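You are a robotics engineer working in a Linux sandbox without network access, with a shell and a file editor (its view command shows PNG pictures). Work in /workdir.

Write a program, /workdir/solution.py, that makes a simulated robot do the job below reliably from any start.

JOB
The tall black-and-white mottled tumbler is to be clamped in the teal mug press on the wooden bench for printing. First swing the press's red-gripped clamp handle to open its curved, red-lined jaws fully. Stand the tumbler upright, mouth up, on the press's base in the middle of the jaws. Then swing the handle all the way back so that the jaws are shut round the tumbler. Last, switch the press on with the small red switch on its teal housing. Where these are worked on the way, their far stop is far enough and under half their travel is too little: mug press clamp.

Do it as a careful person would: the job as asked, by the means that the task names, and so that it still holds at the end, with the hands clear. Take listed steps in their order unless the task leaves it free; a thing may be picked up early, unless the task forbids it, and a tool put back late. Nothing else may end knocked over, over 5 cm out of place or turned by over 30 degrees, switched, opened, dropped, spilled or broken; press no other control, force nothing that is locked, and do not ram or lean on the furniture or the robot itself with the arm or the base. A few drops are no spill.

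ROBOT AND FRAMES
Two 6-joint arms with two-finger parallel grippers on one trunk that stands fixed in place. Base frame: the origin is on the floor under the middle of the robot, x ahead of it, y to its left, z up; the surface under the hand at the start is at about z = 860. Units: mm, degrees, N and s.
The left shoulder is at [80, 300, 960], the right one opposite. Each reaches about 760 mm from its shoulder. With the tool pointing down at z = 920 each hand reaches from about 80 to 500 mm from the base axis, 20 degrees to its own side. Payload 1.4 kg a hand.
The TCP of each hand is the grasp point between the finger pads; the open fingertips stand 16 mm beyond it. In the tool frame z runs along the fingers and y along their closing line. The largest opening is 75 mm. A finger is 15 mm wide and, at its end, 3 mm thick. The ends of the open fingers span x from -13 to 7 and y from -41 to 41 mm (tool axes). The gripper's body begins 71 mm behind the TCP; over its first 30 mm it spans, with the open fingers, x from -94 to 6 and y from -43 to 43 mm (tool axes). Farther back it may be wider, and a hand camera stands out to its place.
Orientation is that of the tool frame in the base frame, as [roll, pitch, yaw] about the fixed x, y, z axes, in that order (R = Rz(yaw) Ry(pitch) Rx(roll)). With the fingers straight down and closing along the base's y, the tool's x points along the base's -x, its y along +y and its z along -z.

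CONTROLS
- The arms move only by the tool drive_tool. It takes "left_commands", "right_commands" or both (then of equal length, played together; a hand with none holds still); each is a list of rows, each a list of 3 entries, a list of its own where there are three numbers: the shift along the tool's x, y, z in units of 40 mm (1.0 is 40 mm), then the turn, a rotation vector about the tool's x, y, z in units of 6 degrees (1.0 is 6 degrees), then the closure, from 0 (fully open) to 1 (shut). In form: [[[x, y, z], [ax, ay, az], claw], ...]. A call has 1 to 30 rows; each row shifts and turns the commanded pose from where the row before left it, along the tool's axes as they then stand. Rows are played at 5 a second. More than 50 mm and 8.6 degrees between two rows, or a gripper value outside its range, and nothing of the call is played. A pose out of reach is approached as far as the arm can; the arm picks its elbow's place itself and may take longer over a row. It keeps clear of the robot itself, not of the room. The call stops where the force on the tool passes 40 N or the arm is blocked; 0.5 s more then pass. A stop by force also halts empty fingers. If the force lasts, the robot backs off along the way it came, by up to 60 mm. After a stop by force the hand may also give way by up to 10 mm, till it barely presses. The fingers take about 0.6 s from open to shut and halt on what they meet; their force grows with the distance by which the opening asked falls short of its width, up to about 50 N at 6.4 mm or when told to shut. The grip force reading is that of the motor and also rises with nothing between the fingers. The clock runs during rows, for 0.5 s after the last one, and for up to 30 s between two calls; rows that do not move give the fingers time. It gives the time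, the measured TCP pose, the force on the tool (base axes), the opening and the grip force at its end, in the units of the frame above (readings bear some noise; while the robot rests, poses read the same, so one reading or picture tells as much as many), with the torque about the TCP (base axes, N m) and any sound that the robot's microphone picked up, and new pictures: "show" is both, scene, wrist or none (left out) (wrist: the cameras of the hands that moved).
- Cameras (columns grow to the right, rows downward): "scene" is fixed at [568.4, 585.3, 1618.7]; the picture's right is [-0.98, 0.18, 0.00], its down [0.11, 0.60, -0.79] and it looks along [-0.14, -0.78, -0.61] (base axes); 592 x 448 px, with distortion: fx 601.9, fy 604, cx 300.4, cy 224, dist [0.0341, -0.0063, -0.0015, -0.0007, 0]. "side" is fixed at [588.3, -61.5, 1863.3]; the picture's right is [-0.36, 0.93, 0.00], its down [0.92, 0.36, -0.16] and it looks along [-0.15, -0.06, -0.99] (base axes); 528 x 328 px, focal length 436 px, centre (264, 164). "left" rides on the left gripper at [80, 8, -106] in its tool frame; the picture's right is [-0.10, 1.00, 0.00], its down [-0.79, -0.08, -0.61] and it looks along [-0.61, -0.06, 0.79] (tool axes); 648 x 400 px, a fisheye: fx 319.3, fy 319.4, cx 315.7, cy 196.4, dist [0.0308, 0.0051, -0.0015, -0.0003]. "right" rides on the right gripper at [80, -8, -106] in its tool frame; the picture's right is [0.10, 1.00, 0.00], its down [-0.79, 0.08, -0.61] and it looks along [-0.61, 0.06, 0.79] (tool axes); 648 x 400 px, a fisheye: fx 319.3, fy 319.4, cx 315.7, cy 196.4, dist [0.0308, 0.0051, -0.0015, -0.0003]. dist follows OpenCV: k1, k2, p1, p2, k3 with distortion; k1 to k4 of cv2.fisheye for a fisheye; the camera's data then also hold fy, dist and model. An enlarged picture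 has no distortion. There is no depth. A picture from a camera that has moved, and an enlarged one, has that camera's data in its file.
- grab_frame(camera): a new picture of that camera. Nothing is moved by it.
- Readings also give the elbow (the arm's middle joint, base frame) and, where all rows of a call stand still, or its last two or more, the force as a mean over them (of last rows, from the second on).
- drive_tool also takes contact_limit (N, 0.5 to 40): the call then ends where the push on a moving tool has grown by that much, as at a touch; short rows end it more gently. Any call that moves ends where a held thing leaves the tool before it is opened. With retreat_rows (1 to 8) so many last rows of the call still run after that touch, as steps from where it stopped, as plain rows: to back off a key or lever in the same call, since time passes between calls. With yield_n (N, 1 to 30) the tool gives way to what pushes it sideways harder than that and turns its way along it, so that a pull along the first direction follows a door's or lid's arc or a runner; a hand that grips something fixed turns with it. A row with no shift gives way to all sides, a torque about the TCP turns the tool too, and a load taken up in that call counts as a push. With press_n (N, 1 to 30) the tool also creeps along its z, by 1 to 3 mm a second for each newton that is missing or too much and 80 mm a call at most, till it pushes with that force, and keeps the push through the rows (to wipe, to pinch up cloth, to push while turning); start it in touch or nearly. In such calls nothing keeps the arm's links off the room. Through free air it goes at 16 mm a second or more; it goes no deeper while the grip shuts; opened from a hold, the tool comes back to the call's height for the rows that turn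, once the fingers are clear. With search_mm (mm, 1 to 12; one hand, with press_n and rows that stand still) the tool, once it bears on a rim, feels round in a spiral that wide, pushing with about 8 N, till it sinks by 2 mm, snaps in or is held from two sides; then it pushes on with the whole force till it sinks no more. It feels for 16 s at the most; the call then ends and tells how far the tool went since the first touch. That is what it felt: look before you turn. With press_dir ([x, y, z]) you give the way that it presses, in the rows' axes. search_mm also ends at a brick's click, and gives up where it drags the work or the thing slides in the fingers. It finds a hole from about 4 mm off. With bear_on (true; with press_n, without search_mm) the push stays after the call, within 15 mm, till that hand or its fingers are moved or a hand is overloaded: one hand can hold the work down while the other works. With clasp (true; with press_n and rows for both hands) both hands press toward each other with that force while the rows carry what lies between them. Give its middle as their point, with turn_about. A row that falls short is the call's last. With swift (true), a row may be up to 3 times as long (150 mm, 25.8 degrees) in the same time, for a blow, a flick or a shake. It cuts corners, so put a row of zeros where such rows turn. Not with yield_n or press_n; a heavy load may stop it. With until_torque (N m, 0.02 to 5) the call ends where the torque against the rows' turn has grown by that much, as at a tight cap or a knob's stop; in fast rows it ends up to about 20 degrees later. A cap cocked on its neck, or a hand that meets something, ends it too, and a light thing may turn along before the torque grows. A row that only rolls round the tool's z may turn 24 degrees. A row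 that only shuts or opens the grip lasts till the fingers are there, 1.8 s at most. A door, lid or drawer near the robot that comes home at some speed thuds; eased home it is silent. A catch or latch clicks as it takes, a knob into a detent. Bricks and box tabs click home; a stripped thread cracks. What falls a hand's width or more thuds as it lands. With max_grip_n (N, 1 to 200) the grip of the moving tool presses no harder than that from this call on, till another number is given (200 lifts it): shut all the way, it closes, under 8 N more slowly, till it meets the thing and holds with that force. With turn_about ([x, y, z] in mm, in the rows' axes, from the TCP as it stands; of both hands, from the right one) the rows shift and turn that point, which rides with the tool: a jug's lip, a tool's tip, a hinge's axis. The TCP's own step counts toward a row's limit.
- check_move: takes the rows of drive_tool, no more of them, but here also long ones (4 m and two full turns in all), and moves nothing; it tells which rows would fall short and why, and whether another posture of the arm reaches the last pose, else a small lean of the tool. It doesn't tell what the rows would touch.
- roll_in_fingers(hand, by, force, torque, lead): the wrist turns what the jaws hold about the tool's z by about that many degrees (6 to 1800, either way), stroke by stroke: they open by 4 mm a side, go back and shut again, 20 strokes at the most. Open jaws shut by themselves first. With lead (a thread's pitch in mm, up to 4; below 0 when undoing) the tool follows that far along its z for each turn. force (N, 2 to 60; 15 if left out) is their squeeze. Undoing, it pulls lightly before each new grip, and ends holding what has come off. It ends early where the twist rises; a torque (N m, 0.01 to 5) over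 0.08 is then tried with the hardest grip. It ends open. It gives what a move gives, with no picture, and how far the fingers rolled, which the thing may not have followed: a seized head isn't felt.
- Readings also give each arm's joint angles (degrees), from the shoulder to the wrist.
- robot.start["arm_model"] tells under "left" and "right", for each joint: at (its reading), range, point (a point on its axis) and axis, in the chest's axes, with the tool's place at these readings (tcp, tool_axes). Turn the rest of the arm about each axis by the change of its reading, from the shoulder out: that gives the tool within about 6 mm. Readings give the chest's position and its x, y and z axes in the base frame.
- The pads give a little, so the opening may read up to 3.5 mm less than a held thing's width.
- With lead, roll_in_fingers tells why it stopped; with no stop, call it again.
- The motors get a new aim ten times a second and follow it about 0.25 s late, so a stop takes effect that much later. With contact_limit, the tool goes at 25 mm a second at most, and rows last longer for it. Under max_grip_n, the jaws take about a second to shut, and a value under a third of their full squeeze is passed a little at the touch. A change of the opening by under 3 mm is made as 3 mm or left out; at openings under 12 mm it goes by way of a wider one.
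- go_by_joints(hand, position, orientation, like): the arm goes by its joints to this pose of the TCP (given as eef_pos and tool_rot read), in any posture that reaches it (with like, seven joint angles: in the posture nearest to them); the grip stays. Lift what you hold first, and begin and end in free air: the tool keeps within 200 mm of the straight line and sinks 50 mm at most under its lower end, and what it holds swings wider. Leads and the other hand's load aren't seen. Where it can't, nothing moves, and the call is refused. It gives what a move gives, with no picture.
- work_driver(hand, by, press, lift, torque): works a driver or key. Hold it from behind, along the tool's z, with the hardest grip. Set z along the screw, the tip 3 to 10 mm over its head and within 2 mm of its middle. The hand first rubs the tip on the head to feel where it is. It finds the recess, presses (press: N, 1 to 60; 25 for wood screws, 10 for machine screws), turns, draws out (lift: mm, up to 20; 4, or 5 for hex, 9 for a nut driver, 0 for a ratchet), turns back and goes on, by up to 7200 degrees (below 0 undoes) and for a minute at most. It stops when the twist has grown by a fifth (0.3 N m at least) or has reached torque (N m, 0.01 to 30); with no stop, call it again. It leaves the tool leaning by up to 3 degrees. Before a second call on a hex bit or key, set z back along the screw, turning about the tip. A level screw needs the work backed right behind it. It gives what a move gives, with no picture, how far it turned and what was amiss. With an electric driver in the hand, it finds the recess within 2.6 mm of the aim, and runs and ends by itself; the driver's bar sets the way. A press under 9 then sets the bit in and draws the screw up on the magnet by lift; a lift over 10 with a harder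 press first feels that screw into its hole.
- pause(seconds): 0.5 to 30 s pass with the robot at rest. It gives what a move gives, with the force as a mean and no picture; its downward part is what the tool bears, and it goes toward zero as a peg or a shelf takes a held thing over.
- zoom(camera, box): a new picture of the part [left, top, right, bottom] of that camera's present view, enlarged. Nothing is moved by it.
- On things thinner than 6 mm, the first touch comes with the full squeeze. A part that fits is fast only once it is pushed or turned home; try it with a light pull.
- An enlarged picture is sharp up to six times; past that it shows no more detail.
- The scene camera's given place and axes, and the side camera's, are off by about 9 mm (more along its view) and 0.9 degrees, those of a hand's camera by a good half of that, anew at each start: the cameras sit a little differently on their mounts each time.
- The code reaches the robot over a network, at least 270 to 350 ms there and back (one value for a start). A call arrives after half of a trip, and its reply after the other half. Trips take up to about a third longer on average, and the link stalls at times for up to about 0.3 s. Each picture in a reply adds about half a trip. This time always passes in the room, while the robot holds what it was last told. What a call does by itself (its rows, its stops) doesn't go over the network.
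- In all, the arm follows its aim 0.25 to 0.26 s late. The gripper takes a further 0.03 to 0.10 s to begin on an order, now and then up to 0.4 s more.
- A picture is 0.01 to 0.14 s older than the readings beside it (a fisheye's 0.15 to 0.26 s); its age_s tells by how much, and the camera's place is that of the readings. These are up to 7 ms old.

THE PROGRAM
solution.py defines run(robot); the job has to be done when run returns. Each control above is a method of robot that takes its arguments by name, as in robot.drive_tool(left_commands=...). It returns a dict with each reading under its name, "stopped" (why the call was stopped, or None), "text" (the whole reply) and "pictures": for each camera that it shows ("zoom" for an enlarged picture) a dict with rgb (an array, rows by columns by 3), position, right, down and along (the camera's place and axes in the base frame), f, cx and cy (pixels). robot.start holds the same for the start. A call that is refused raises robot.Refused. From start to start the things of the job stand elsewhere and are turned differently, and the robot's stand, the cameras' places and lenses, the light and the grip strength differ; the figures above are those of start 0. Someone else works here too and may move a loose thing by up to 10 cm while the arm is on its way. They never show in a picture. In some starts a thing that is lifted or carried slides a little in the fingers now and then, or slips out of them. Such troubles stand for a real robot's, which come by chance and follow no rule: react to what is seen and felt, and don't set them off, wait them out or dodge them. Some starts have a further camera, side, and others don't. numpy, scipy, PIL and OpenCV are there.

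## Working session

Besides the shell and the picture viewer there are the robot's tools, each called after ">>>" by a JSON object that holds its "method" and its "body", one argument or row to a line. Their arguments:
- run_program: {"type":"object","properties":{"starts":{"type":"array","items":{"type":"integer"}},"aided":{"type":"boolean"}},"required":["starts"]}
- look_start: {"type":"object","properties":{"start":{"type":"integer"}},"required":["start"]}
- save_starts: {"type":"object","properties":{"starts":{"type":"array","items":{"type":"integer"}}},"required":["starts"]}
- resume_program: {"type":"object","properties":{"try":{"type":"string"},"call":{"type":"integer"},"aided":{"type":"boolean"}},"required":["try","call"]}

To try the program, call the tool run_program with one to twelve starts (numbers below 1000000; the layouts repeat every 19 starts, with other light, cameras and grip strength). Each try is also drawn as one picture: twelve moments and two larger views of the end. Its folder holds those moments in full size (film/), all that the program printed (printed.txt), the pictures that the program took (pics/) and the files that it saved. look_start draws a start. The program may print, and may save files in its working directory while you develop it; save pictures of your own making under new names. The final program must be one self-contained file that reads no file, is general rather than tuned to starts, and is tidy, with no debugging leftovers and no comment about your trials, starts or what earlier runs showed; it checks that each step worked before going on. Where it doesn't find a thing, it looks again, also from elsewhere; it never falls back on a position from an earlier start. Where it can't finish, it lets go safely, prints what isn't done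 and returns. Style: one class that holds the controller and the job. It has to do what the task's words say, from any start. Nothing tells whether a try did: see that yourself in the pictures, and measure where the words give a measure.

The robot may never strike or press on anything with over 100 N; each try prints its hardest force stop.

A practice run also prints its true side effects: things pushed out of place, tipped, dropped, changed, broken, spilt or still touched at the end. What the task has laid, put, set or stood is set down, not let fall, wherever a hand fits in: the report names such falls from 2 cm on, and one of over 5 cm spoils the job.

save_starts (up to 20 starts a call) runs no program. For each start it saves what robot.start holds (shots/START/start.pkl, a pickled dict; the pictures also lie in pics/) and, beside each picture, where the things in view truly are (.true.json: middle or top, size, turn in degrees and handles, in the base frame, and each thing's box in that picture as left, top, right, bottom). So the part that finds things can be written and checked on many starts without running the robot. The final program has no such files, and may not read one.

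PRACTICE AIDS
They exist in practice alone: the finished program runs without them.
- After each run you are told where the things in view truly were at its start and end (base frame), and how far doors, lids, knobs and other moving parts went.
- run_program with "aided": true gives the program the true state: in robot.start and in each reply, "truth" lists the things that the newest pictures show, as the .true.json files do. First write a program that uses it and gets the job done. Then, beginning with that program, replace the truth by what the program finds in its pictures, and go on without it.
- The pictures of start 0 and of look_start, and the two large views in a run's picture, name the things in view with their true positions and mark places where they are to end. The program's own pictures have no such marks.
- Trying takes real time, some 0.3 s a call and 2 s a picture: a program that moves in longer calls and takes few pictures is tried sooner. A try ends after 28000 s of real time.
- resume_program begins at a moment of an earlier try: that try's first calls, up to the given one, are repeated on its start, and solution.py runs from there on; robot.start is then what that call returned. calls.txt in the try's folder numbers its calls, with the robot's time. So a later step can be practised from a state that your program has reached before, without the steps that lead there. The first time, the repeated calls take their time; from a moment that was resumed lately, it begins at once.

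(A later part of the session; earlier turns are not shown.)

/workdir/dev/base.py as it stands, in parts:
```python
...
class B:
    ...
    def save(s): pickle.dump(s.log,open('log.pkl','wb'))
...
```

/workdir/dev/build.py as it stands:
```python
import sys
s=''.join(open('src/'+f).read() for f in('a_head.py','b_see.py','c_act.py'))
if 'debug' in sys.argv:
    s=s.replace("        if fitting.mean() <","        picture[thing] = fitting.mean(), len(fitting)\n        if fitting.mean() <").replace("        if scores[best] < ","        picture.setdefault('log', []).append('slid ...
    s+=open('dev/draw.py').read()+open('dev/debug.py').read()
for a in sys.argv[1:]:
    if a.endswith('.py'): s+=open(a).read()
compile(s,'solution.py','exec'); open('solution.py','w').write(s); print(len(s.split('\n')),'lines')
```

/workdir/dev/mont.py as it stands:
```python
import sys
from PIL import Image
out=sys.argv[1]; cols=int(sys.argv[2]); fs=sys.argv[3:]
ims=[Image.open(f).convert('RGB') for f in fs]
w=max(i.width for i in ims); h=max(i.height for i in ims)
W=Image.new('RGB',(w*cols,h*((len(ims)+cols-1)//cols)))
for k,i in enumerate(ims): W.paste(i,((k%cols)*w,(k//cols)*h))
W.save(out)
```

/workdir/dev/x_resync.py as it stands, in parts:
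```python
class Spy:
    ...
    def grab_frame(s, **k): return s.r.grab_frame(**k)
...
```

View /workdir/dev/m1.png

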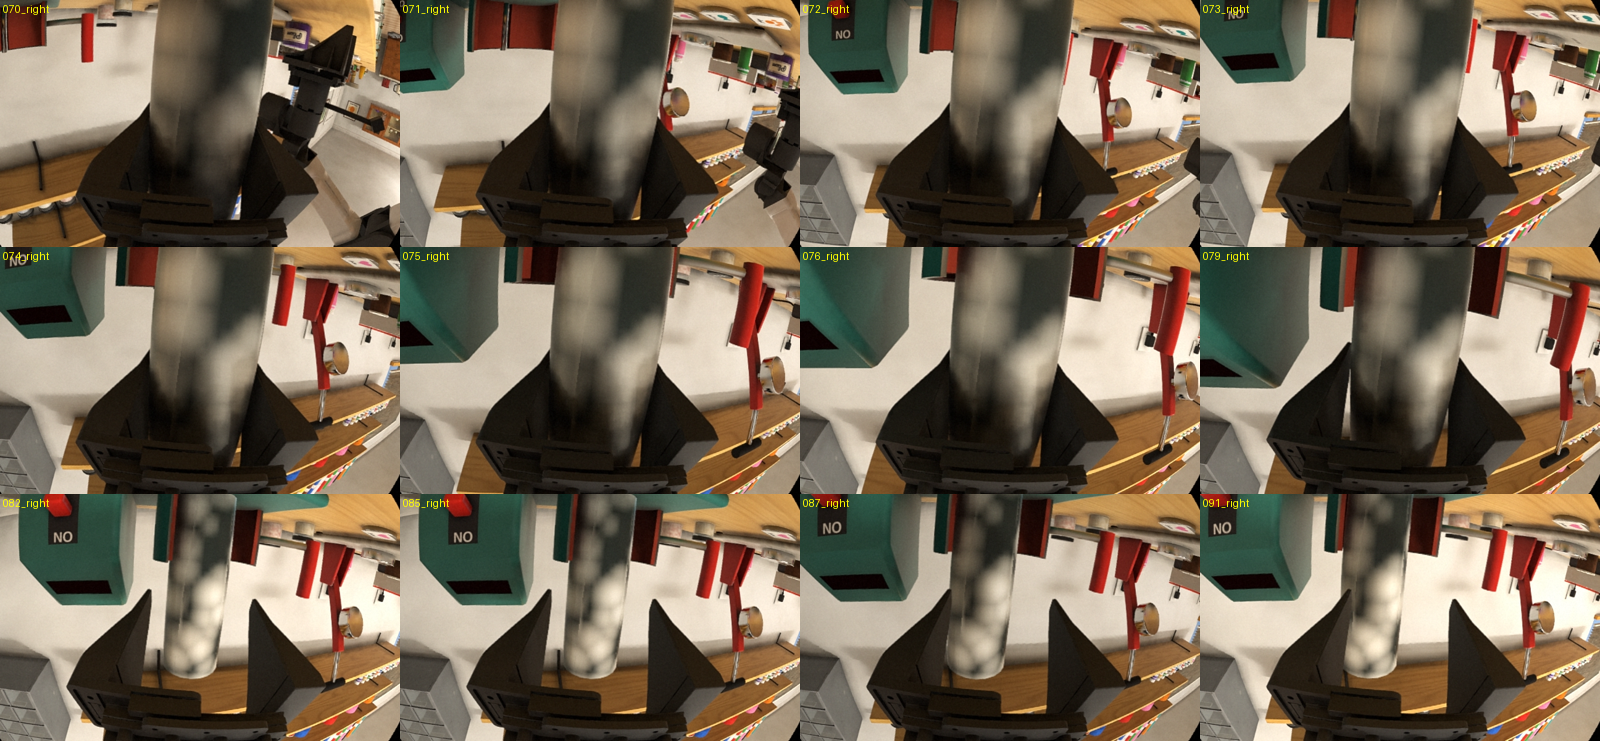

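View /workdir/dev/m2.png

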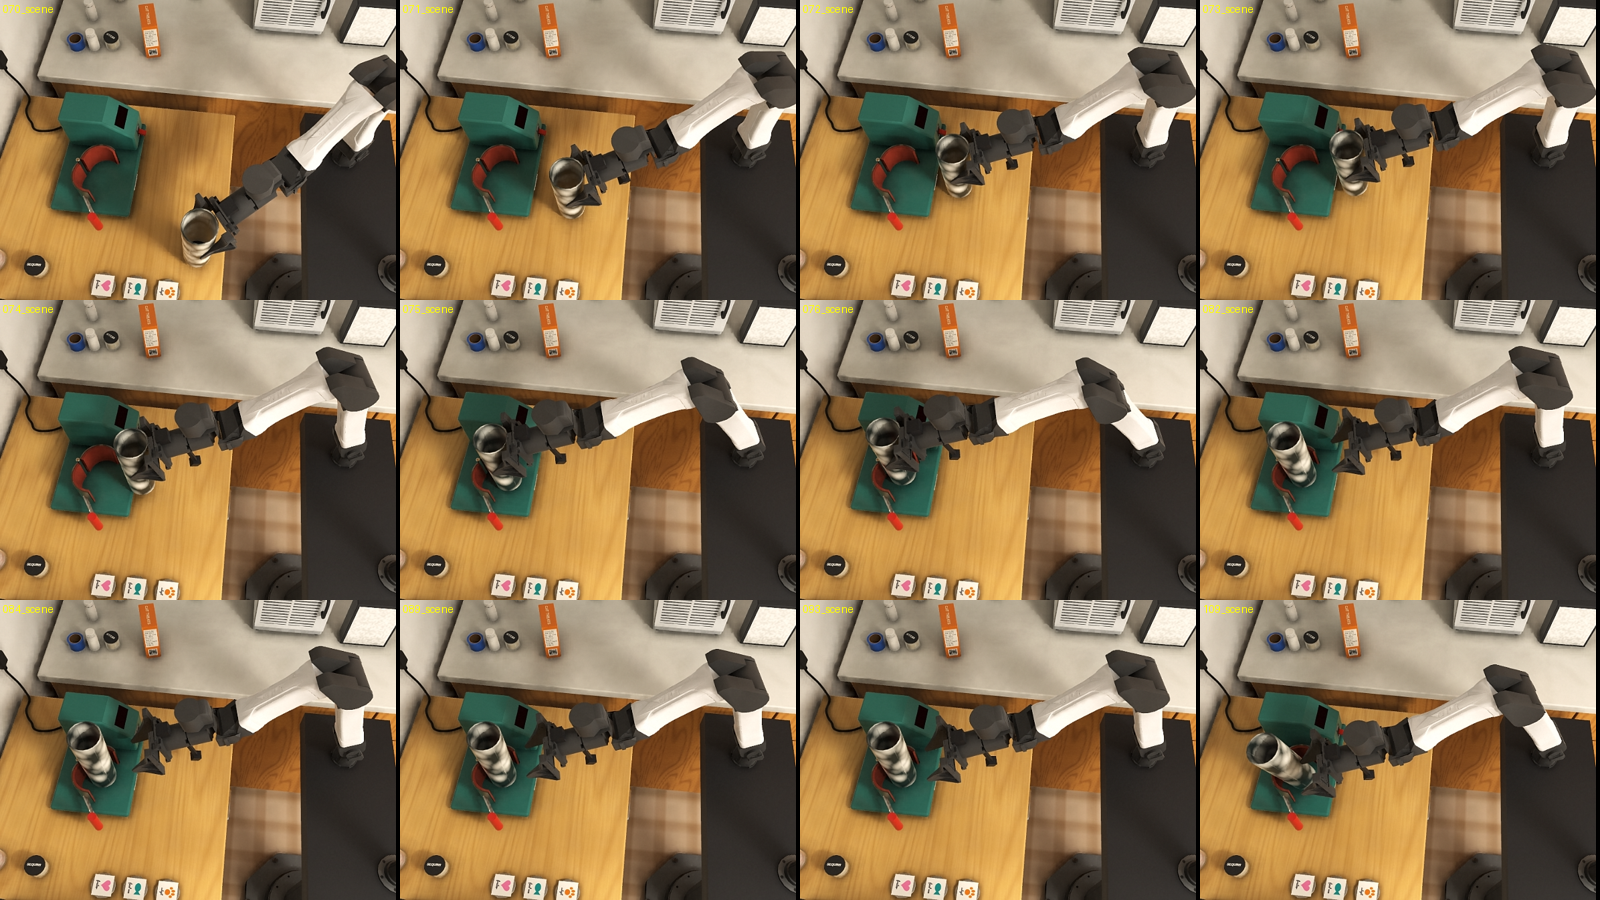

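```bash
cd /workdir && cat > dev/diag.py <<'E'
def run(robot):
    s = robot.start
    print({k: s[k] for k in ('clock','right_eef_pos','right_tool_rot','right_opening','right_gripper_force','right_contact_force') if k in s})
    r = robot.grab_frame(camera='scene')
    for t in r.get('truth', []):
        if t['name'] in ('tall tumbler',): print({k: v for k, v in t.items() if k != 'box'})
E
cp dev/diag.py solution.py; python - <<'E'
from PIL import Image, ImageDraw
d='/workdir/runs/025_start1016/pics/'
names=['073_scene','074_scene','075_scene','076_scene','082_scene']
W=Image.new('RGB',(5*320,380))
for k,n in enumerate(names):
    i=Image.open(d+n+'.png').convert('RGB'); print(i.size)
    W.paste(i.crop((90,140,250,330)).resize((320,380),Image.LANCZOS),(k*320,0))
W.save('/workdir/dev/m1.png')
E
```

```text
(592, 448)
(592, 448)
(592, 448)
(592, 448)
(592, 448)
```

>>> {"method": "resume_program", "body": {
  "try": "025_start1016",
  "call": 66,
  "aided": true
}}

```text
start 1016: the program ran to its end; ended at 169 s after 1 calls; force stops 0; side effects: spotted tumbler is still touched; picture: runs/026_start1016/film.png
truly, at the start (base frame, mm): mug press clamp middle [663.0, -125.0, 928.0], turned to 0.0 degrees (shut 0.0, open 40.0); tall tumbler middle [440.0, -239.0, 965.0], turned 79.0 degrees; mug press cuff top [690.0, -160.0, 882.0], turned -90.0 degrees; mug press power switch middle [610.0, -288.0, 912.0], turned to -0.0 degrees (shut 0.0, open 44.0); jar candle middle [547.0, 412.0, 900.0], turned -12.0 degrees; badge blank middle [490.0, 100.0, 864.0], turned 90.0 degrees; mug press middle [710.0, -200.0, 935.0], turned -90.0 degrees; craft bench column 4 top drawer middle [597.0, -171.0, 727.0], slid to 0.0 (shut 0.0, open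 410.0); craft paint bottle middle [635.0, 370.0, 907.0], turned -160.0 degrees; badge blank middle [565.0, 100.0, 864.0], turned 90.0 degrees; craft bench column 3 top drawer middle [592.0, 275.0, 706.0], slid to 0.0 (shut 0.0, open 410.0); badge press middle [685.0, 230.0, 922.0], turned -90.0 degrees; badge blank middle [640.0, 100.0, 864.0], turned 90.0 degrees; twine spool middle [717.0, 389.0, 890.0], turned -154.0 degrees; tag engraver start button middle [614.0, 550.0, 913.0], slid to -0.0 (shut 0.0, open 3.0); craft bench column 4 second drawer middle [597.0, -171.0, 580.0], slid to 0.0 (shut 0.0, open 410.0)
truly, at the end (base frame, mm): mug press clamp middle [710.0, -85.0, 928.0], turned to 40.0 degrees (shut 0.0, open 40.0); tall tumbler middle [692.0, -166.0, 1002.0], turned 82.0 degrees; mug press cuff top [690.0, -160.0, 882.0], turned -90.0 degrees; mug press power switch middle [610.0, -287.0, 912.0], turned to -0.0 degrees (shut 0.0, open 44.0); mug press middle [710.0, -200.0, 935.0], turned -90.0 degrees; jar candle middle [547.0, 412.0, 900.0], turned -12.0 degrees; badge blank middle [490.0, 100.0, 864.0], turned 90.0 degrees; craft paint bottle middle [635.0, 370.0, 907.0], turned -160.0 degrees; badge blank middle [565.0, 100.0, 864.0], turned 90.0 degrees; craft bench column 3 top drawer middle [592.0, 275.0, 706.0], slid to 0.0 (shut 0.0, open 410.0); sequin pot middle [798.0, 76.0, 880.0], turned -177.0 degrees; craft bench column 4 top drawer middle [597.0, -171.0, 727.0], slid to 0.0 (shut 0.0, open 410.0); badge blank middle [640.0, 100.0, 864.0], turned 90.0 degrees; badge press middle [685.0, 230.0, 922.0], turned -90.0 degrees; mug press cord middle [922.0, -344.0, 891.0]; twine spool middle [717.0, 389.0, 890.0], turned -154.0 degrees
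truly, parts that move: mug press clamp turns from 0 (shut) to 40 (open) degrees: 0 at the start, 0 to 40 on the way, 40 at the end; mug press power switch turns from 0 (shut) to 44 (open) degrees: -0 at the start, -0 to -0 on the way, -0 at the end; craft bench column 4 top drawer slides from 0 (shut) to 410 (open) mm: 0 at the start, 0 to 0 on the way, 0 at the end; craft bench column 3 top drawer slides from 0 (shut) to 410 (open) mm: 0 at the start, 0 to 0 on the way, 0 at the end; tag engraver start button slides from 0 (shut) to 3 (open) mm: -0 at the start, -0 to -0 on the way, -0 at the end; craft bench column 4 second drawer slides from 0 (shut) to 410 (open) mm: 0 at the start, 0 to 0 on the way, 0 at the end; badge press lever turns from 0 (shut) to 65 (open) degrees: -0 at the start, -0 to -0 on the way, -0 at the end
{'clock': 167.8, 'right_eef_pos': [705.3, -167.9, 995.2], 'right_tool_rot': [172.4, 71.3, -176.1], 'right_opening': 65.0, 'right_gripper_force': 59.8, 'right_contact_force': [-6.6, -0.9, -3.4]}
{'name': 'tall tumbler', 'centre': [692.0, -166.0, 1002.0], 'size': [74.0, 74.0, 210.0], 'yaw': 82.0, 'tilt': 0, 'foot_top_z': [896.0, 1107.0]}
```

>>> {"method": "resume_program", "body": {
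  "try": "025_start1016",
  "call": 68,
  "aided": true
}}

```text
start 1016: the program ran to its end; ended at 173 s after 1 calls; force stops 0; side effects: spotted tumbler is still touched; picture: runs/027_start1016/film.png
truly, at the start (base frame, mm): mug press clamp middle [663.0, -125.0, 928.0], turned to 0.0 degrees (shut 0.0, open 40.0); tall tumbler middle [440.0, -239.0, 965.0], turned 79.0 degrees; mug press cuff top [690.0, -160.0, 882.0], turned -90.0 degrees; mug press power switch middle [610.0, -288.0, 912.0], turned to -0.0 degrees (shut 0.0, open 44.0); jar candle middle [547.0, 412.0, 900.0], turned -12.0 degrees; badge blank middle [490.0, 100.0, 864.0], turned 90.0 degrees; mug press middle [710.0, -200.0, 935.0], turned -90.0 degrees; craft bench column 4 top drawer middle [597.0, -171.0, 727.0], slid to 0.0 (shut 0.0, open 410.0); craft paint bottle middle [635.0, 370.0, 907.0], turned -160.0 degrees; badge blank middle [565.0, 100.0, 864.0], turned 90.0 degrees; craft bench column 3 top drawer middle [592.0, 275.0, 706.0], slid to 0.0 (shut 0.0, open 410.0); badge press middle [685.0, 230.0, 922.0], turned -90.0 degrees; badge blank middle [640.0, 100.0, 864.0], turned 90.0 degrees; twine spool middle [717.0, 389.0, 890.0], turned -154.0 degrees; tag engraver start button middle [614.0, 550.0, 913.0], slid to -0.0 (shut 0.0, open 3.0); craft bench column 4 second drawer middle [597.0, -171.0, 580.0], slid to 0.0 (shut 0.0, open 410.0)
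truly, at the end (base frame, mm): mug press clamp middle [710.0, -85.0, 928.0], turned to 40.0 degrees (shut 0.0, open 40.0); tall tumbler middle [693.0, -166.0, 987.0], turned 82.0 degrees; mug press cuff top [690.0, -160.0, 882.0], turned -90.0 degrees; mug press power switch middle [610.0, -287.0, 912.0], turned to -0.0 degrees (shut 0.0, open 44.0); mug press middle [710.0, -200.0, 935.0], turned -90.0 degrees; jar candle middle [547.0, 412.0, 900.0], turned -12.0 degrees; badge blank middle [490.0, 100.0, 864.0], turned 90.0 degrees; craft paint bottle middle [635.0, 370.0, 907.0], turned -160.0 degrees; badge blank middle [565.0, 100.0, 864.0], turned 90.0 degrees; craft bench column 3 top drawer middle [592.0, 275.0, 706.0], slid to 0.0 (shut 0.0, open 410.0); craft bench column 4 top drawer middle [597.0, -171.0, 727.0], slid to 0.0 (shut 0.0, open 410.0); sequin pot middle [798.0, 76.0, 880.0], turned -177.0 degrees; badge blank middle [640.0, 100.0, 864.0], turned 90.0 degrees; mug press cord middle [922.0, -344.0, 891.0]; badge press middle [685.0, 230.0, 922.0], turned -90.0 degrees; twine spool middle [717.0, 389.0, 890.0], turned -154.0 degrees
truly, parts that move: mug press clamp turns from 0 (shut) to 40 (open) degrees: 0 at the start, 0 to 40 on the way, 40 at the end; mug press power switch turns from 0 (shut) to 44 (open) degrees: -0 at the start, -0 to -0 on the way, -0 at the end; craft bench column 4 top drawer slides from 0 (shut) to 410 (open) mm: 0 at the start, 0 to 0 on the way, 0 at the end; craft bench column 3 top drawer slides from 0 (shut) to 410 (open) mm: 0 at the start, 0 to 0 on the way, 0 at the end; tag engraver start button slides from 0 (shut) to 3 (open) mm: -0 at the start, -0 to -0 on the way, -0 at the end; craft bench column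 4 second drawer slides from 0 (shut) to 410 (open) mm: 0 at the start, 0 to 0 on the way, 0 at the end
{'clock': 172.1, 'right_eef_pos': [705.5, -166.7, 980.3], 'right_tool_rot': [172.2, 71.9, -176.2], 'right_opening': 65.0, 'right_gripper_force': 59.8, 'right_contact_force': [-1.1, -0.2, -1.4]}
{'name': 'tall tumbler', 'centre': [693.0, -166.0, 987.0], 'size': [74.0, 74.0, 210.0], 'yaw': 82.0, 'tilt': 1, 'foot_top_z': [882.0, 1093.0]}
```

>>> {"method": "resume_program", "body": {
  "try": "025_start1016",
  "call": 69,
  "aided": true
}}

```text
start 1016: the program ran to its end; ended at 175 s after 1 calls; force stops 0; side effects: none; picture: runs/028_start1016/film.png
truly, at the start (base frame, mm): mug press clamp middle [663.0, -125.0, 928.0], turned to 0.0 degrees (shut 0.0, open 40.0); tall tumbler middle [440.0, -239.0, 965.0], turned 79.0 degrees; mug press cuff top [690.0, -160.0, 882.0], turned -90.0 degrees; mug press power switch middle [610.0, -288.0, 912.0], turned to -0.0 degrees (shut 0.0, open 44.0); jar candle middle [547.0, 412.0, 900.0], turned -12.0 degrees; badge blank middle [490.0, 100.0, 864.0], turned 90.0 degrees; mug press middle [710.0, -200.0, 935.0], turned -90.0 degrees; craft bench column 4 top drawer middle [597.0, -171.0, 727.0], slid to 0.0 (shut 0.0, open 410.0); craft paint bottle middle [635.0, 370.0, 907.0], turned -160.0 degrees; badge blank middle [565.0, 100.0, 864.0], turned 90.0 degrees; craft bench column 3 top drawer middle [592.0, 275.0, 706.0], slid to 0.0 (shut 0.0, open 410.0); badge press middle [685.0, 230.0, 922.0], turned -90.0 degrees; badge blank middle [640.0, 100.0, 864.0], turned 90.0 degrees; twine spool middle [717.0, 389.0, 890.0], turned -154.0 degrees; tag engraver start button middle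 [614.0, 550.0, 913.0], slid to -0.0 (shut 0.0, open 3.0); craft bench column 4 second drawer middle [597.0, -171.0, 580.0], slid to 0.0 (shut 0.0, open 410.0)
truly, at the end (base frame, mm): mug press clamp middle [710.0, -85.0, 928.0], turned to 40.0 degrees (shut 0.0, open 40.0); tall tumbler middle [693.0, -165.0, 987.0], turned 82.0 degrees; mug press cuff top [690.0, -160.0, 882.0], turned -90.0 degrees; mug press power switch middle [610.0, -287.0, 912.0], turned to -0.0 degrees (shut 0.0, open 44.0); mug press middle [710.0, -200.0, 935.0], turned -90.0 degrees; jar candle middle [547.0, 412.0, 900.0], turned -12.0 degrees; badge blank middle [490.0, 100.0, 864.0], turned 90.0 degrees; craft paint bottle middle [635.0, 370.0, 907.0], turned -160.0 degrees; badge blank middle [565.0, 100.0, 864.0], turned 90.0 degrees; craft bench column 3 top drawer middle [592.0, 275.0, 706.0], slid to 0.0 (shut 0.0, open 410.0); craft bench column 4 top drawer middle [597.0, -171.0, 727.0], slid to 0.0 (shut 0.0, open 410.0); sequin pot middle [798.0, 76.0, 880.0], turned -177.0 degrees; badge blank middle [640.0, 100.0, 864.0], turned 90.0 degrees; mug press cord middle [922.0, -344.0, 891.0]; badge press middle [685.0, 230.0, 922.0], turned -90.0 degrees; twine spool middle [717.0, 389.0, 890.0], turned -154.0 degrees
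truly, parts that move: mug press clamp turns from 0 (shut) to 40 (open) degrees: 0 at the start, 0 to 40 on the way, 40 at the end; mug press power switch turns from 0 (shut) to 44 (open) degrees: -0 at the start, -0 to -0 on the way, -0 at the end; craft bench column 4 top drawer slides from 0 (shut) to 410 (open) mm: 0 at the start, 0 to 0 on the way, 0 at the end; craft bench column 3 top drawer slides from 0 (shut) to 410 (open) mm: 0 at the start, 0 to 0 on the way, 0 at the end; tag engraver start button slides from 0 (shut) to 3 (open) mm: -0 at the start, -0 to -0 on the way, -0 at the end; craft bench column 4 second drawer slides from 0 (shut) to 410 (open) mm: 0 at the start, 0 to 0 on the way, 0 at the end
{'clock': 174.5, 'right_eef_pos': [705.5, -166.6, 980.4], 'right_tool_rot': [172.2, 71.9, -176.2], 'right_opening': 75.1, 'right_gripper_force': 0.0, 'right_contact_force': [-1.2, -0.2, -1.3]}
{'name': 'tall tumbler', 'centre': [693.0, -165.0, 987.0], 'size': [74.0, 74.0, 210.0], 'yaw': 82.0, 'tilt': 0, 'foot_top_z': [882.0, 1092.0]}
```

>>> {"method": "resume_program", "body": {
  "try": "025_start1016",
  "call": 70,
  "aided": true
}}

```text
start 1016: the program ran to its end; ended at 177 s after 1 calls; force stops 0; side effects: none; picture: runs/029_start1016/film.png
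truly, at the start (base frame, mm): mug press clamp middle [663.0, -125.0, 928.0], turned to 0.0 degrees (shut 0.0, open 40.0); tall tumbler middle [440.0, -239.0, 965.0], turned 79.0 degrees; mug press cuff top [690.0, -160.0, 882.0], turned -90.0 degrees; mug press power switch middle [610.0, -288.0, 912.0], turned to -0.0 degrees (shut 0.0, open 44.0); jar candle middle [547.0, 412.0, 900.0], turned -12.0 degrees; badge blank middle [490.0, 100.0, 864.0], turned 90.0 degrees; mug press middle [710.0, -200.0, 935.0], turned -90.0 degrees; craft bench column 4 top drawer middle [597.0, -171.0, 727.0], slid to 0.0 (shut 0.0, open 410.0); craft paint bottle middle [635.0, 370.0, 907.0], turned -160.0 degrees; badge blank middle [565.0, 100.0, 864.0], turned 90.0 degrees; craft bench column 3 top drawer middle [592.0, 275.0, 706.0], slid to 0.0 (shut 0.0, open 410.0); badge press middle [685.0, 230.0, 922.0], turned -90.0 degrees; badge blank middle [640.0, 100.0, 864.0], turned 90.0 degrees; twine spool middle [717.0, 389.0, 890.0], turned -154.0 degrees; tag engraver start button middle [614.0, 550.0, 913.0], slid to -0.0 (shut 0.0, open 3.0); craft bench column 4 second drawer middle [597.0, -171.0, 580.0], slid to 0.0 (shut 0.0, open 410.0)
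truly, at the end (base frame, mm): mug press clamp middle [710.0, -85.0, 928.0], turned to 40.0 degrees (shut 0.0, open 40.0); tall tumbler middle [693.0, -165.0, 987.0], turned 82.0 degrees; mug press cuff top [690.0, -160.0, 882.0], turned -90.0 degrees; mug press power switch middle [610.0, -287.0, 912.0], turned to -0.0 degrees (shut 0.0, open 44.0); mug press middle [710.0, -200.0, 935.0], turned -90.0 degrees; jar candle middle [547.0, 412.0, 900.0], turned -12.0 degrees; badge blank middle [490.0, 100.0, 864.0], turned 90.0 degrees; craft paint bottle middle [635.0, 370.0, 907.0], turned -160.0 degrees; badge blank middle [565.0, 100.0, 864.0], turned 90.0 degrees; craft bench column 4 top drawer middle [597.0, -171.0, 727.0], slid to 0.0 (shut 0.0, open 410.0); craft bench column 3 top drawer middle [592.0, 275.0, 706.0], slid to 0.0 (shut 0.0, open 410.0); badge blank middle [640.0, 100.0, 864.0], turned 90.0 degrees; sequin pot middle [798.0, 76.0, 880.0], turned -177.0 degrees; badge press middle [685.0, 230.0, 922.0], turned -90.0 degrees; mug press cord middle [922.0, -344.0, 891.0]; twine spool middle [717.0, 389.0, 890.0], turned -154.0 degrees
truly, parts that move: mug press clamp turns from 0 (shut) to 40 (open) degrees: 0 at the start, 0 to 40 on the way, 40 at the end; mug press power switch turns from 0 (shut) to 44 (open) degrees: -0 at the start, -0 to -0 on the way, -0 at the end; craft bench column 4 top drawer slides from 0 (shut) to 410 (open) mm: 0 at the start, 0 to 0 on the way, 0 at the end; craft bench column 3 top drawer slides from 0 (shut) to 410 (open) mm: 0 at the start, 0 to 0 on the way, 0 at the end; tag engraver start button slides from 0 (shut) to 3 (open) mm: -0 at the start, -0 to -0 on the way, -0 at the end; craft bench column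 4 second drawer slides from 0 (shut) to 410 (open) mm: 0 at the start, 0 to 0 on the way, 0 at the end
{'clock': 176.8, 'right_eef_pos': [669.4, -174.2, 972.1], 'right_tool_rot': [172.6, 70.9, -175.8], 'right_opening': 75.1, 'right_gripper_force': 0.0, 'right_contact_force': [6.5, 1.1, -0.8]}
{'name': 'tall tumbler', 'centre': [693.0, -165.0, 987.0], 'size': [74.0, 74.0, 210.0], 'yaw': 82.0, 'tilt': 0, 'foot_top_z': [882.0, 1092.0]}
```

>>> {"method": "resume_program", "body": {
  "try": "025_start1016",
  "call": 83,
  "aided": true
}}

```text
start 1016: the program ran to its end; ended at 192 s after 1 calls; force stops 0; side effects: none; picture: runs/030_start1016/film.png
truly, at the start (base frame, mm): mug press clamp middle [663.0, -125.0, 928.0], turned to 0.0 degrees (shut 0.0, open 40.0); tall tumbler middle [440.0, -239.0, 965.0], turned 79.0 degrees; mug press cuff top [690.0, -160.0, 882.0], turned -90.0 degrees; mug press power switch middle [610.0, -288.0, 912.0], turned to -0.0 degrees (shut 0.0, open 44.0); jar candle middle [547.0, 412.0, 900.0], turned -12.0 degrees; badge blank middle [490.0, 100.0, 864.0], turned 90.0 degrees; mug press middle [710.0, -200.0, 935.0], turned -90.0 degrees; craft bench column 4 top drawer middle [597.0, -171.0, 727.0], slid to 0.0 (shut 0.0, open 410.0); craft paint bottle middle [635.0, 370.0, 907.0], turned -160.0 degrees; badge blank middle [565.0, 100.0, 864.0], turned 90.0 degrees; craft bench column 3 top drawer middle [592.0, 275.0, 706.0], slid to 0.0 (shut 0.0, open 410.0); badge press middle [685.0, 230.0, 922.0], turned -90.0 degrees; badge blank middle [640.0, 100.0, 864.0], turned 90.0 degrees; twine spool middle [717.0, 389.0, 890.0], turned -154.0 degrees; tag engraver start button middle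 [614.0, 550.0, 913.0], slid to -0.0 (shut 0.0, open 3.0); craft bench column 4 second drawer middle [597.0, -171.0, 580.0], slid to 0.0 (shut 0.0, open 410.0)
truly, at the end (base frame, mm): mug press clamp middle [710.0, -85.0, 928.0], turned to 40.0 degrees (shut 0.0, open 40.0); tall tumbler middle [693.0, -165.0, 987.0], turned 82.0 degrees; mug press cuff top [690.0, -160.0, 882.0], turned -90.0 degrees; mug press power switch middle [610.0, -287.0, 912.0], turned to -0.0 degrees (shut 0.0, open 44.0); mug press middle [710.0, -200.0, 935.0], turned -90.0 degrees; jar candle middle [547.0, 412.0, 900.0], turned -12.0 degrees; badge blank middle [490.0, 100.0, 864.0], turned 90.0 degrees; craft paint bottle middle [635.0, 370.0, 907.0], turned -160.0 degrees; badge blank middle [565.0, 100.0, 864.0], turned 90.0 degrees; craft bench column 4 top drawer middle [597.0, -171.0, 727.0], slid to 0.0 (shut 0.0, open 410.0); craft bench column 3 top drawer middle [592.0, 275.0, 706.0], slid to 0.0 (shut 0.0, open 410.0); badge blank middle [640.0, 100.0, 864.0], turned 90.0 degrees; badge press middle [685.0, 230.0, 922.0], turned -90.0 degrees; sequin pot middle [798.0, 76.0, 880.0], turned -177.0 degrees; twine spool middle [717.0, 389.0, 890.0], turned -154.0 degrees; tag engraver start button middle [614.0, 550.0, 913.0], slid to -0.0 (shut 0.0, open 3.0)
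truly, parts that move: mug press clamp turns from 0 (shut) to 40 (open) degrees: 0 at the start, 0 to 40 on the way, 40 at the end; mug press power switch turns from 0 (shut) to 44 (open) degrees: -0 at the start, -0 to -0 on the way, -0 at the end; craft bench column 4 top drawer slides from 0 (shut) to 410 (open) mm: 0 at the start, 0 to 0 on the way, 0 at the end; craft bench column 3 top drawer slides from 0 (shut) to 410 (open) mm: 0 at the start, 0 to 0 on the way, 0 at the end; tag engraver start button slides from 0 (shut) to 3 (open) mm: -0 at the start, -0 to -0 on the way, -0 at the end; craft bench column 4 second drawer slides from 0 (shut) to 410 (open) mm: 0 at the start, 0 to 0 on the way, 0 at the end
{'clock': 190.8, 'right_eef_pos': [611.7, -160.2, 973.3], 'right_tool_rot': [173.6, 70.9, -172.2], 'right_opening': 75.1, 'right_gripper_force': 0.0, 'right_contact_force': [4.4, 0.3, -0.8]}
{'name': 'tall tumbler', 'centre': [693.0, -165.0, 987.0], 'size': [74.0, 74.0, 210.0], 'yaw': 82.0, 'tilt': 0, 'foot_top_z': [882.0, 1092.0]}
```

```bash
cd /workdir && python dev/build.py debug && cat dev/tr.sh dev/t2.sh
```

```text
1309 lines
#!/bin/bash
# compact trace: tr.sh RUN [from] [to]
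sed -E 's/ +TRUE cup/ TRUE/; s/ H \[[^]]*\]//; s/ +/ /g; s/\/_d//' runs/$1*/trace.txt | sed -n "${2:-1},${3:-9999}p" | cut -c1-260
#!/bin/bash
# t2.sh RUN from to : compact trace without cup detail
sed -E 's/ H \[[^]]*\]//; s/ +/ /g; s/\/_d//; s/ ?c:[+?-][0-9.]+\/[0-9]+//g; s/ cup \[[^]]*\] \[[^]]*\] inhand \[[^]]*\]//; s/ TRUE cup \[[^]]*\] tilt [^ ]+ foot [^ ]+/ TRUE/; s/ lead \[[^]]*\]//; s/open_clam\///' runs/$1*/trace.txt | sed -n "${2:-1},${3:-9999}p" | cut -c1-220
```

>>> {"method": "run_program", "body": {
  "starts": [1016],
  "aided": true
}}

```text
start 1016: the program ran to its end; ended at 452 s after 239 calls; force stops 0; side effects: none; picture: runs/031_start1016/film.png
truly, at the start (base frame, mm): mug press clamp middle [663.0, -125.0, 928.0], turned to 0.0 degrees (shut 0.0, open 40.0); tall tumbler middle [440.0, -239.0, 965.0], turned 79.0 degrees; mug press cuff top [690.0, -160.0, 882.0], turned -90.0 degrees; mug press power switch middle [610.0, -288.0, 912.0], turned to -0.0 degrees (shut 0.0, open 44.0); jar candle middle [547.0, 412.0, 900.0], turned -12.0 degrees; badge blank middle [490.0, 100.0, 864.0], turned 90.0 degrees; mug press middle [710.0, -200.0, 935.0], turned -90.0 degrees; craft bench column 4 top drawer middle [597.0, -171.0, 727.0], slid to 0.0 (shut 0.0, open 410.0); craft paint bottle middle [635.0, 370.0, 907.0], turned -160.0 degrees; badge blank middle [565.0, 100.0, 864.0], turned 90.0 degrees; craft bench column 3 top drawer middle [592.0, 275.0, 706.0], slid to 0.0 (shut 0.0, open 410.0); badge press middle [685.0, 230.0, 922.0], turned -90.0 degrees; badge blank middle [640.0, 100.0, 864.0], turned 90.0 degrees; twine spool middle [717.0, 389.0, 890.0], turned -154.0 degrees; tag engraver start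 button middle [614.0, 550.0, 913.0], slid to -0.0 (shut 0.0, open 3.0); craft bench column 4 second drawer middle [597.0, -171.0, 580.0], slid to 0.0 (shut 0.0, open 410.0)
truly, at the end (base frame, mm): mug press clamp middle [710.0, -85.0, 928.0], turned to 40.0 degrees (shut 0.0, open 40.0); tall tumbler middle [691.0, -165.0, 987.0], turned 179.0 degrees; mug press cuff top [690.0, -160.0, 882.0], turned -90.0 degrees; mug press power switch middle [610.0, -287.0, 912.0], turned to -0.0 degrees (shut 0.0, open 44.0); jar candle middle [547.0, 412.0, 900.0], turned -12.0 degrees; badge blank middle [491.0, 106.0, 864.0], turned 93.0 degrees; craft paint bottle middle [635.0, 370.0, 907.0], turned -160.0 degrees; badge blank middle [565.0, 100.0, 864.0], turned 90.0 degrees; craft bench column 3 top drawer middle [592.0, 275.0, 706.0], slid to 0.0 (shut 0.0, open 410.0); badge press middle [685.0, 230.0, 922.0], turned -90.0 degrees; badge blank middle [640.0, 100.0, 864.0], turned 90.0 degrees; twine spool middle [717.0, 389.0, 890.0], turned -154.0 degrees; tag engraver start button middle [614.0, 550.0, 913.0], slid to -0.0 (shut 0.0, open 3.0); pet tag middle [480.0, 660.0, 861.0], turned -90.0 degrees; badge press lever middle [741.0, 230.0, 1084.0], turned to -0.0 degrees (shut 0.0, open 65.0); mug press middle [710.0, -200.0, 935.0], turned -90.0 degrees
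truly, parts that move: mug press clamp turns from 0 (shut) to 40 (open) degrees: 0 at the start, 0 to 40 on the way, 40 at the end; mug press power switch turns from 0 (shut) to 44 (open) degrees: -0 at the start, -0 to -0 on the way, -0 at the end; craft bench column 4 top drawer slides from 0 (shut) to 410 (open) mm: 0 at the start, 0 to 0 on the way, 0 at the end; craft bench column 3 top drawer slides from 0 (shut) to 410 (open) mm: 0 at the start, 0 to 0 on the way, 0 at the end; tag engraver start button slides from 0 (shut) to 3 (open) mm: -0 at the start, -0 to -0 on the way, -0 at the end; craft bench column 4 second drawer slides from 0 (shut) to 410 (open) mm: 0 at the start, 0 to 0 on the way, 0 at the end; badge press lever turns from 0 (shut) to 65 (open) degrees: -0 at the start, -0 to -0 on the way, -0 at the end; craft bench column 3 second drawer slides from 0 (shut) to 410 (open) mm: 0 at the start, 0 to 0 on the way, 0 at the end
Stopped: the tumbler does not stand in the middle of the jaws. Not done: stand the tumbler in the jaws; shut the jaws; switch the press on; take the hand clear.
t 449.4 pics 233
```

```bash
cd /workdir && cp solution_clean_v6.py solution.py && grep -n "set_down" runs/031_start1016/trace.txt | cut -c1-60 | head -30; grep -o "[0-9]*\(ri\|sc\|si\)\[[^]]*\]" runs/031_start1016/trace.txt | head -75 | tr '\n' ' '
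```

```text
30: 49.3 open_clam/park_cup/set_down/_d 7 [438.7  -3.  979.1
31: 50.8 open_clam/park_cup/set_down/relax/_d 1 [438.7  -3.2
32: 53.4 open_clam/park_cup/set_down/grip/_d 0 [438.7  -3.1 
34: 55.9 open_clam/park_cup/set_down/_d 6 [408.  -24.8 975.9
35: 57.9 pen_clam/park_cup/set_down/back_off/_d 4 [355.1 -66
139:252.9 stand_cup/seat_cup/set_down/_d 5 [ 700.2 -170.   9
140:254.4 stand_cup/seat_cup/set_down/relax/_d 1 [ 700.  -17
141:256.8 stand_cup/seat_cup/set_down/grip/_d 0 [ 700.2 -170
143:259.3 stand_cup/seat_cup/set_down/_d 6 [ 665.3 -178.1  9
144:261.3 tand_cup/seat_cup/set_down/back_off/_d 4 [ 601.8 -
194:380.1 stand_cup/seat_cup/set_down/_d 5 [ 685.5 -173.2 10
195:381.5 stand_cup/seat_cup/set_down/relax/_d 1 [ 684.9 -17
196:383.9 stand_cup/seat_cup/set_down/grip/_d 0 [ 684.8 -171
198:388.7 stand_cup/seat_cup/set_down/_d 6 [ 648.7 -177.5  9
199:390.7 tand_cup/seat_cup/set_down/back_off/_d 4 [ 586.4 -
220:424.7 stand_cup/seat_cup/set_down/_d 4 [ 700.8 -169.8  9
221:426.1 stand_cup/seat_cup/set_down/relax/_d 1 [ 700.5 -16
222:428.6 stand_cup/seat_cup/set_down/grip/_d 0 [ 700.5 -169
224:431.0 stand_cup/seat_cup/set_down/_d 6 [ 665.3 -178.2  9
225:433.1 tand_cup/seat_cup/set_down/back_off/_d 4 [ 601.2 -
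1si[p:-0.43/369 c:+0.64/36] 2sc[p:+0.88/312 c:+0.82/78] 3ri[f:+0.98/84] 4si[] 5sc[] 6ri[] 7sc[p:+0.91/341 c:+0.85/110] 8ri[f:+0.80/84 p:+0.68/96 c:+0.92/48] 9sc[p:+0.92/341 c:+0.89/116] 10ri[f:+0.88/84 p:+0.55/174 c:+0.56/55] 11sc[p:+0.91/341 c:+0.86/116] 12ri[f:+0.99/84 p:+0.83/206 c:+0.80/76] 13ri[p:+0.86/202 c:+0.81/70] 14ri[p:+0.92/186 c:+0.85/53] 15ri[p:+0.95/124 c:+0.93/27] 16sc[p:+0.93/341 c:+0.92/71] 17ri[slide0/0.87 p:+0.95/114 c:+0.92/26] 18sc[p:+0.92/341 c:+0.90/71] 19ri[slide0/0.86 p:+0.96/111 c:+0.92/26] 20sc[p:+0.91/341 c:+0.88/69] 21ri[slide0/0.83 p:+0.78/230 c:+0.85/26] 22sc[p:+0.91/341 c:+0.91/68] 23ri[slide-3/0.80 p:+0.80/122 c:+0.92/26] 24ri[p:+0.75/127 c:+0.87/31] 25sc[p:+0.92/341 c:+0.83/116] 26ri[p:+0.70/213 c:+0.86/79] 27sc[p:+0.91/341 c:+0.85/116] 28ri[p:+0.73/227 c:+0.80/75] 29sc[p:+0.87/278 c:+0.85/116] 30ri[p:+0.80/187 c:+0.88/91] 31ri[p:+0.81/172 c:+0.92/61] 32ri[p:+0.82/169 c:+0.83/60] 33ri[p:+0.83/130 c:+0.91/35] 34sc[p:+0.78/207] 35sc[p:+0.84/290] 36ri[p:+0.82/151] 37sc[p:+0.83/351 c:+0.85/116] 38ri[p:+0.71/199 c:?0.00/0] 39ri[p:+0.69/194 c:?0.00/0] 40ri[p:+0.70/191 c:?0.00/0] 41ri[p:+0.68/157 c:?0.00/0] 42sc[p:+0.85/303] 43ri[p:+0.78/195] 44sc[p:+0.89/391 c:+0.86/116] 45ri[p:-0.21/284 c:-0.37/86] 46si[p:-0.11/350 c:-0.25/116 c:+0.61/116] 47sc[p:+0.89/391 c:+0.85/116 c:-0.21/116] 48ri[p:-0.22/284 c:-0.38/86 c:-0.46/92] 49sc[p:+0.90/391 c:-0.32/116] 50ri[p:+0.53/231 c:-0.42/71] 51si[p:-0.09/352 c:+0.60/116 c:+0.61/116] 52sc[p:+0.90/391 c:-0.03/116 c:-0.12/116] 53ri[p:+0.59/169 c:-0.35/69 c:-0.35/69] 54sc[p:+0.89/391 c:-0.40/82] 55ri[p:+0.69/213 c:-0.34/73] 56si[p:-0.09/353 c:+0.62/116 c:+0.64/116] 57sc[p:+0.89/391 c:-0.02/116 c:-0.04/116] 58ri[p:+0.69/212 c:-0.31/72 c:-0.32/72] 59ri[p:+0.68/208 c:-0.41/70] 60si[p:-0.09/354 c:+0.63/116 c:-0.26/116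] 61sc[p:+0.90/391 c:-0.01/116 c:+0.54/59] 62ri[p:+0.67/206 c:-0.39/69 c:-0.24/80] 63ri[p:+0.55/130 c:-0.15/73] 64si[p:-0.10/354 c:-0.19/116 c:-0.28/114] 65sc[p:+0.90/391 c:+0.53/59 c:-0.34/116] 66ri[p:+0.62/130 c:-0.00/37 c:+0.65/48] 67ri[p:+0.65/249 c:-0.37/71] 68si[p:-0.10/355 c:-0.14/116 c:+0.59/116] 69sc[p:+0.91/391 c:-0.26/116 c:-0.23/116] 70ri[p:+0.66/248 c:-0.34/70 c:-0.24/80] 71ri[p:+0.67/206 c:-0.28/71] 72si[p:-0.10/354 c:+0.63/116 c:+0.60/116] 73sc[p:+0.90/391 c:-0.01/116 c:-0.03/116] 74ri[p:+0.74/193 c:-0.24/71 c:-0.20/71] 75ri[p:+0.71/150 c:+0.98/49] 
```

```bash
cd /workdir && sed -E 's/ +/ /g; s/\/_d//; s/ lead \[[^]]*\]//; s/ inhand \[[^]]*\]//' runs/031_start1016/trace.txt | awk 'NR<=2 || (NR>=66 && NR<=82)' | cut -c1-330; ls runs/031_start1016 | head -5; python dev/mont.py dev/m1.png 3 runs/031_start1016/v001_side.png runs/031_start1016/v046_side.png runs/031_start1016/v047_scene.png runs/031_start1016/v043_right.png runs/031_start1016/v045_right.png runs/031_start1016/v050_right.png; python -c "
from PIL import Image
i=Image.open('dev/m1.png'); print(i.size); i.thumbnail((1900,1200)); i.save('dev/m1.png')"
```

```text
 1si[p:-0.43/369 c:+0.64/36] 2sc[p:+0.88/312 c:+0.82/78] 3ri[f:+0.98/84] 4si[] 5sc[] 6ri[] P [ 697.6 -173.7 -0.5 0. 0. ] cup [ 447.3 -253.2 860. ] [-0. -0.] H [-0. -0. 0. 0. -0. 0.] TRUE cup [440.0, -239.0] tilt 0 foot 860.0 press [690.0, -160.0] 0.0 jaw 0.0 sw -0.0
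 5.9 open_clam/park_cup/pick_cup/grip 0 [ 499. -301.9 891.5 -0.4 89.3] F [ 0.3 -0.1 -0.1] o 75.1 g 0.0 
111.1 pen_clam/swing_han/reach_for/travel 3 [593.3 -83. 994. 31.7 27.4] F [-6.5 -2.9 -0.9] o 56.0 g 0.0 
 37sc[p:+0.83/351 c:+0.85/116] 38ri[p:+0.71/199 c:?0.00/0] P [ 698.9 -164. -0.4 24.7 0. ] cup [440.5 -0.3 860. ] [-0. 0.2] H [ 1.4 -2.3 14.5 -0.8 -4.5 0.7] TRUE cup [431.0, 2.0] tilt 0 foot 860.0 press [690.0, -160.0] 0.0 jaw 24.7 sw -0.0
114.0 open_clam/swing_han/reach_for/servo 4 [619.6 -68.6 982.2 31.4 26.5] F [-4.5 -2.2 -0.3] o 56.0 g 0.0 
 39ri[p:+0.69/194 c:?0.00/0] P [ 698.8 -164. -0.4 24.7 0. ] cup [440.5 -0.3 860. ] [-0. 0.2] H [ 1.4 -2.4 15.1 -0.9 -4.4 0.7] TRUE cup [431.0, 2.0] tilt 0 foot 860.0 press [690.0, -160.0] 0.0 jaw 24.7 sw -0.0
115.8 open_clam/swing_han/reach_for/servo 1 [615.3 -67.9 977.4 31.6 27.4] F [5.5 1.8 0.5] o 56.0 g 0.0 
 40ri[p:+0.70/191 c:?0.00/0] P [ 698.8 -163.9 -0.4 24.7 0. ] cup [440.5 -0.3 860. ] [-0. 0.2] H [ 1.7 -2.5 14.6 -0.9 -4.3 0.7] TRUE cup [431.0, 2.0] tilt 0 foot 860.0 press [690.0, -160.0] 0.0 jaw 24.7 sw -0.0
118.2 open_clam/swing_han/reach_for/servo 4 [641.2 -52.7 961.9 31.8 27.7] F [-8.2 -3.6 -0.8] o 56.0 g 0.0 
 41ri[p:+0.68/157 c:?0.00/0] P [ 698.8 -163.9 -0.4 24.7 0. ] cup [440.5 -0.3 860. ] [-0. 0.2] H [ 1.6 -2.6 14.4 -0.9 -4. 0.7] TRUE cup [431.0, 2.0] tilt 0 foot 860.0 press [690.0, -160.0] 0.0 jaw 24.7 sw -0.0
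119.6 open_clam/swing_han/relax 1 [641.3 -53.3 962.5 31.9 27.8] F [-2. -0.2 -0.2] o 56.0 g 0.1 
122.2 open_clam/swing_han/grip_hand/grip 0 [641.6 -53.9 962.5 31.7 27.7] F [ 0.1 -0.1 -0. ] o 19.4 g 60.0 
125.6 open_clam/swing_han 11 [674.4 -29.5 945.9 30.1 34.6] F [-14.4 -6.5 1.4] o 19.4 g 60.0 
127.1 open_clam/swing_han/leave_han/relax 1 [680.7 -27.7 962.2 30.2 31.8] F [-1.2 -0.7 1.5] o 19.4 g 59.6 
129.5 open_clam/swing_han/leave_han/grip 0 [674.9 -29.7 952.1 30. 33.9] F [-4.8 -1.8 -0.6] o 56.5 g 0.0 
131.9 open_clam/swing_han/leave_han 6 [623.7 -58.5 987.8 29.8 36.4] F [-0.4 0.3 -2.9] o 56.5 g 0.1 
 42sc[p:+0.85/303] 43ri[p:+0.78/195] P [ 699.7 -164.1 -0.4 40. 0. ] cup [441.3 -0.3 860. ] [-0. 0.2] H [-3. -1.2 -2.5 -2.1 -0. 1.2] TRUE cup [431.0, 2.0] tilt 0 foot 860.0 press [690.0, -160.0] 0.0 jaw 40.0 sw -0.0
135.7 stand_cup/pick_cup/grip 0 [621.5 -57.5 979.5 30.5 39.2] F [-1.7 -0.2 -3. ] o 75.1 g 0.0 
 route 15 gap 40 38 39 top 1055 [362.6 -62.5 975. 38.1 15. ]
calls.txt
film
film.png
pics
printed.txt
(1944, 896)
```

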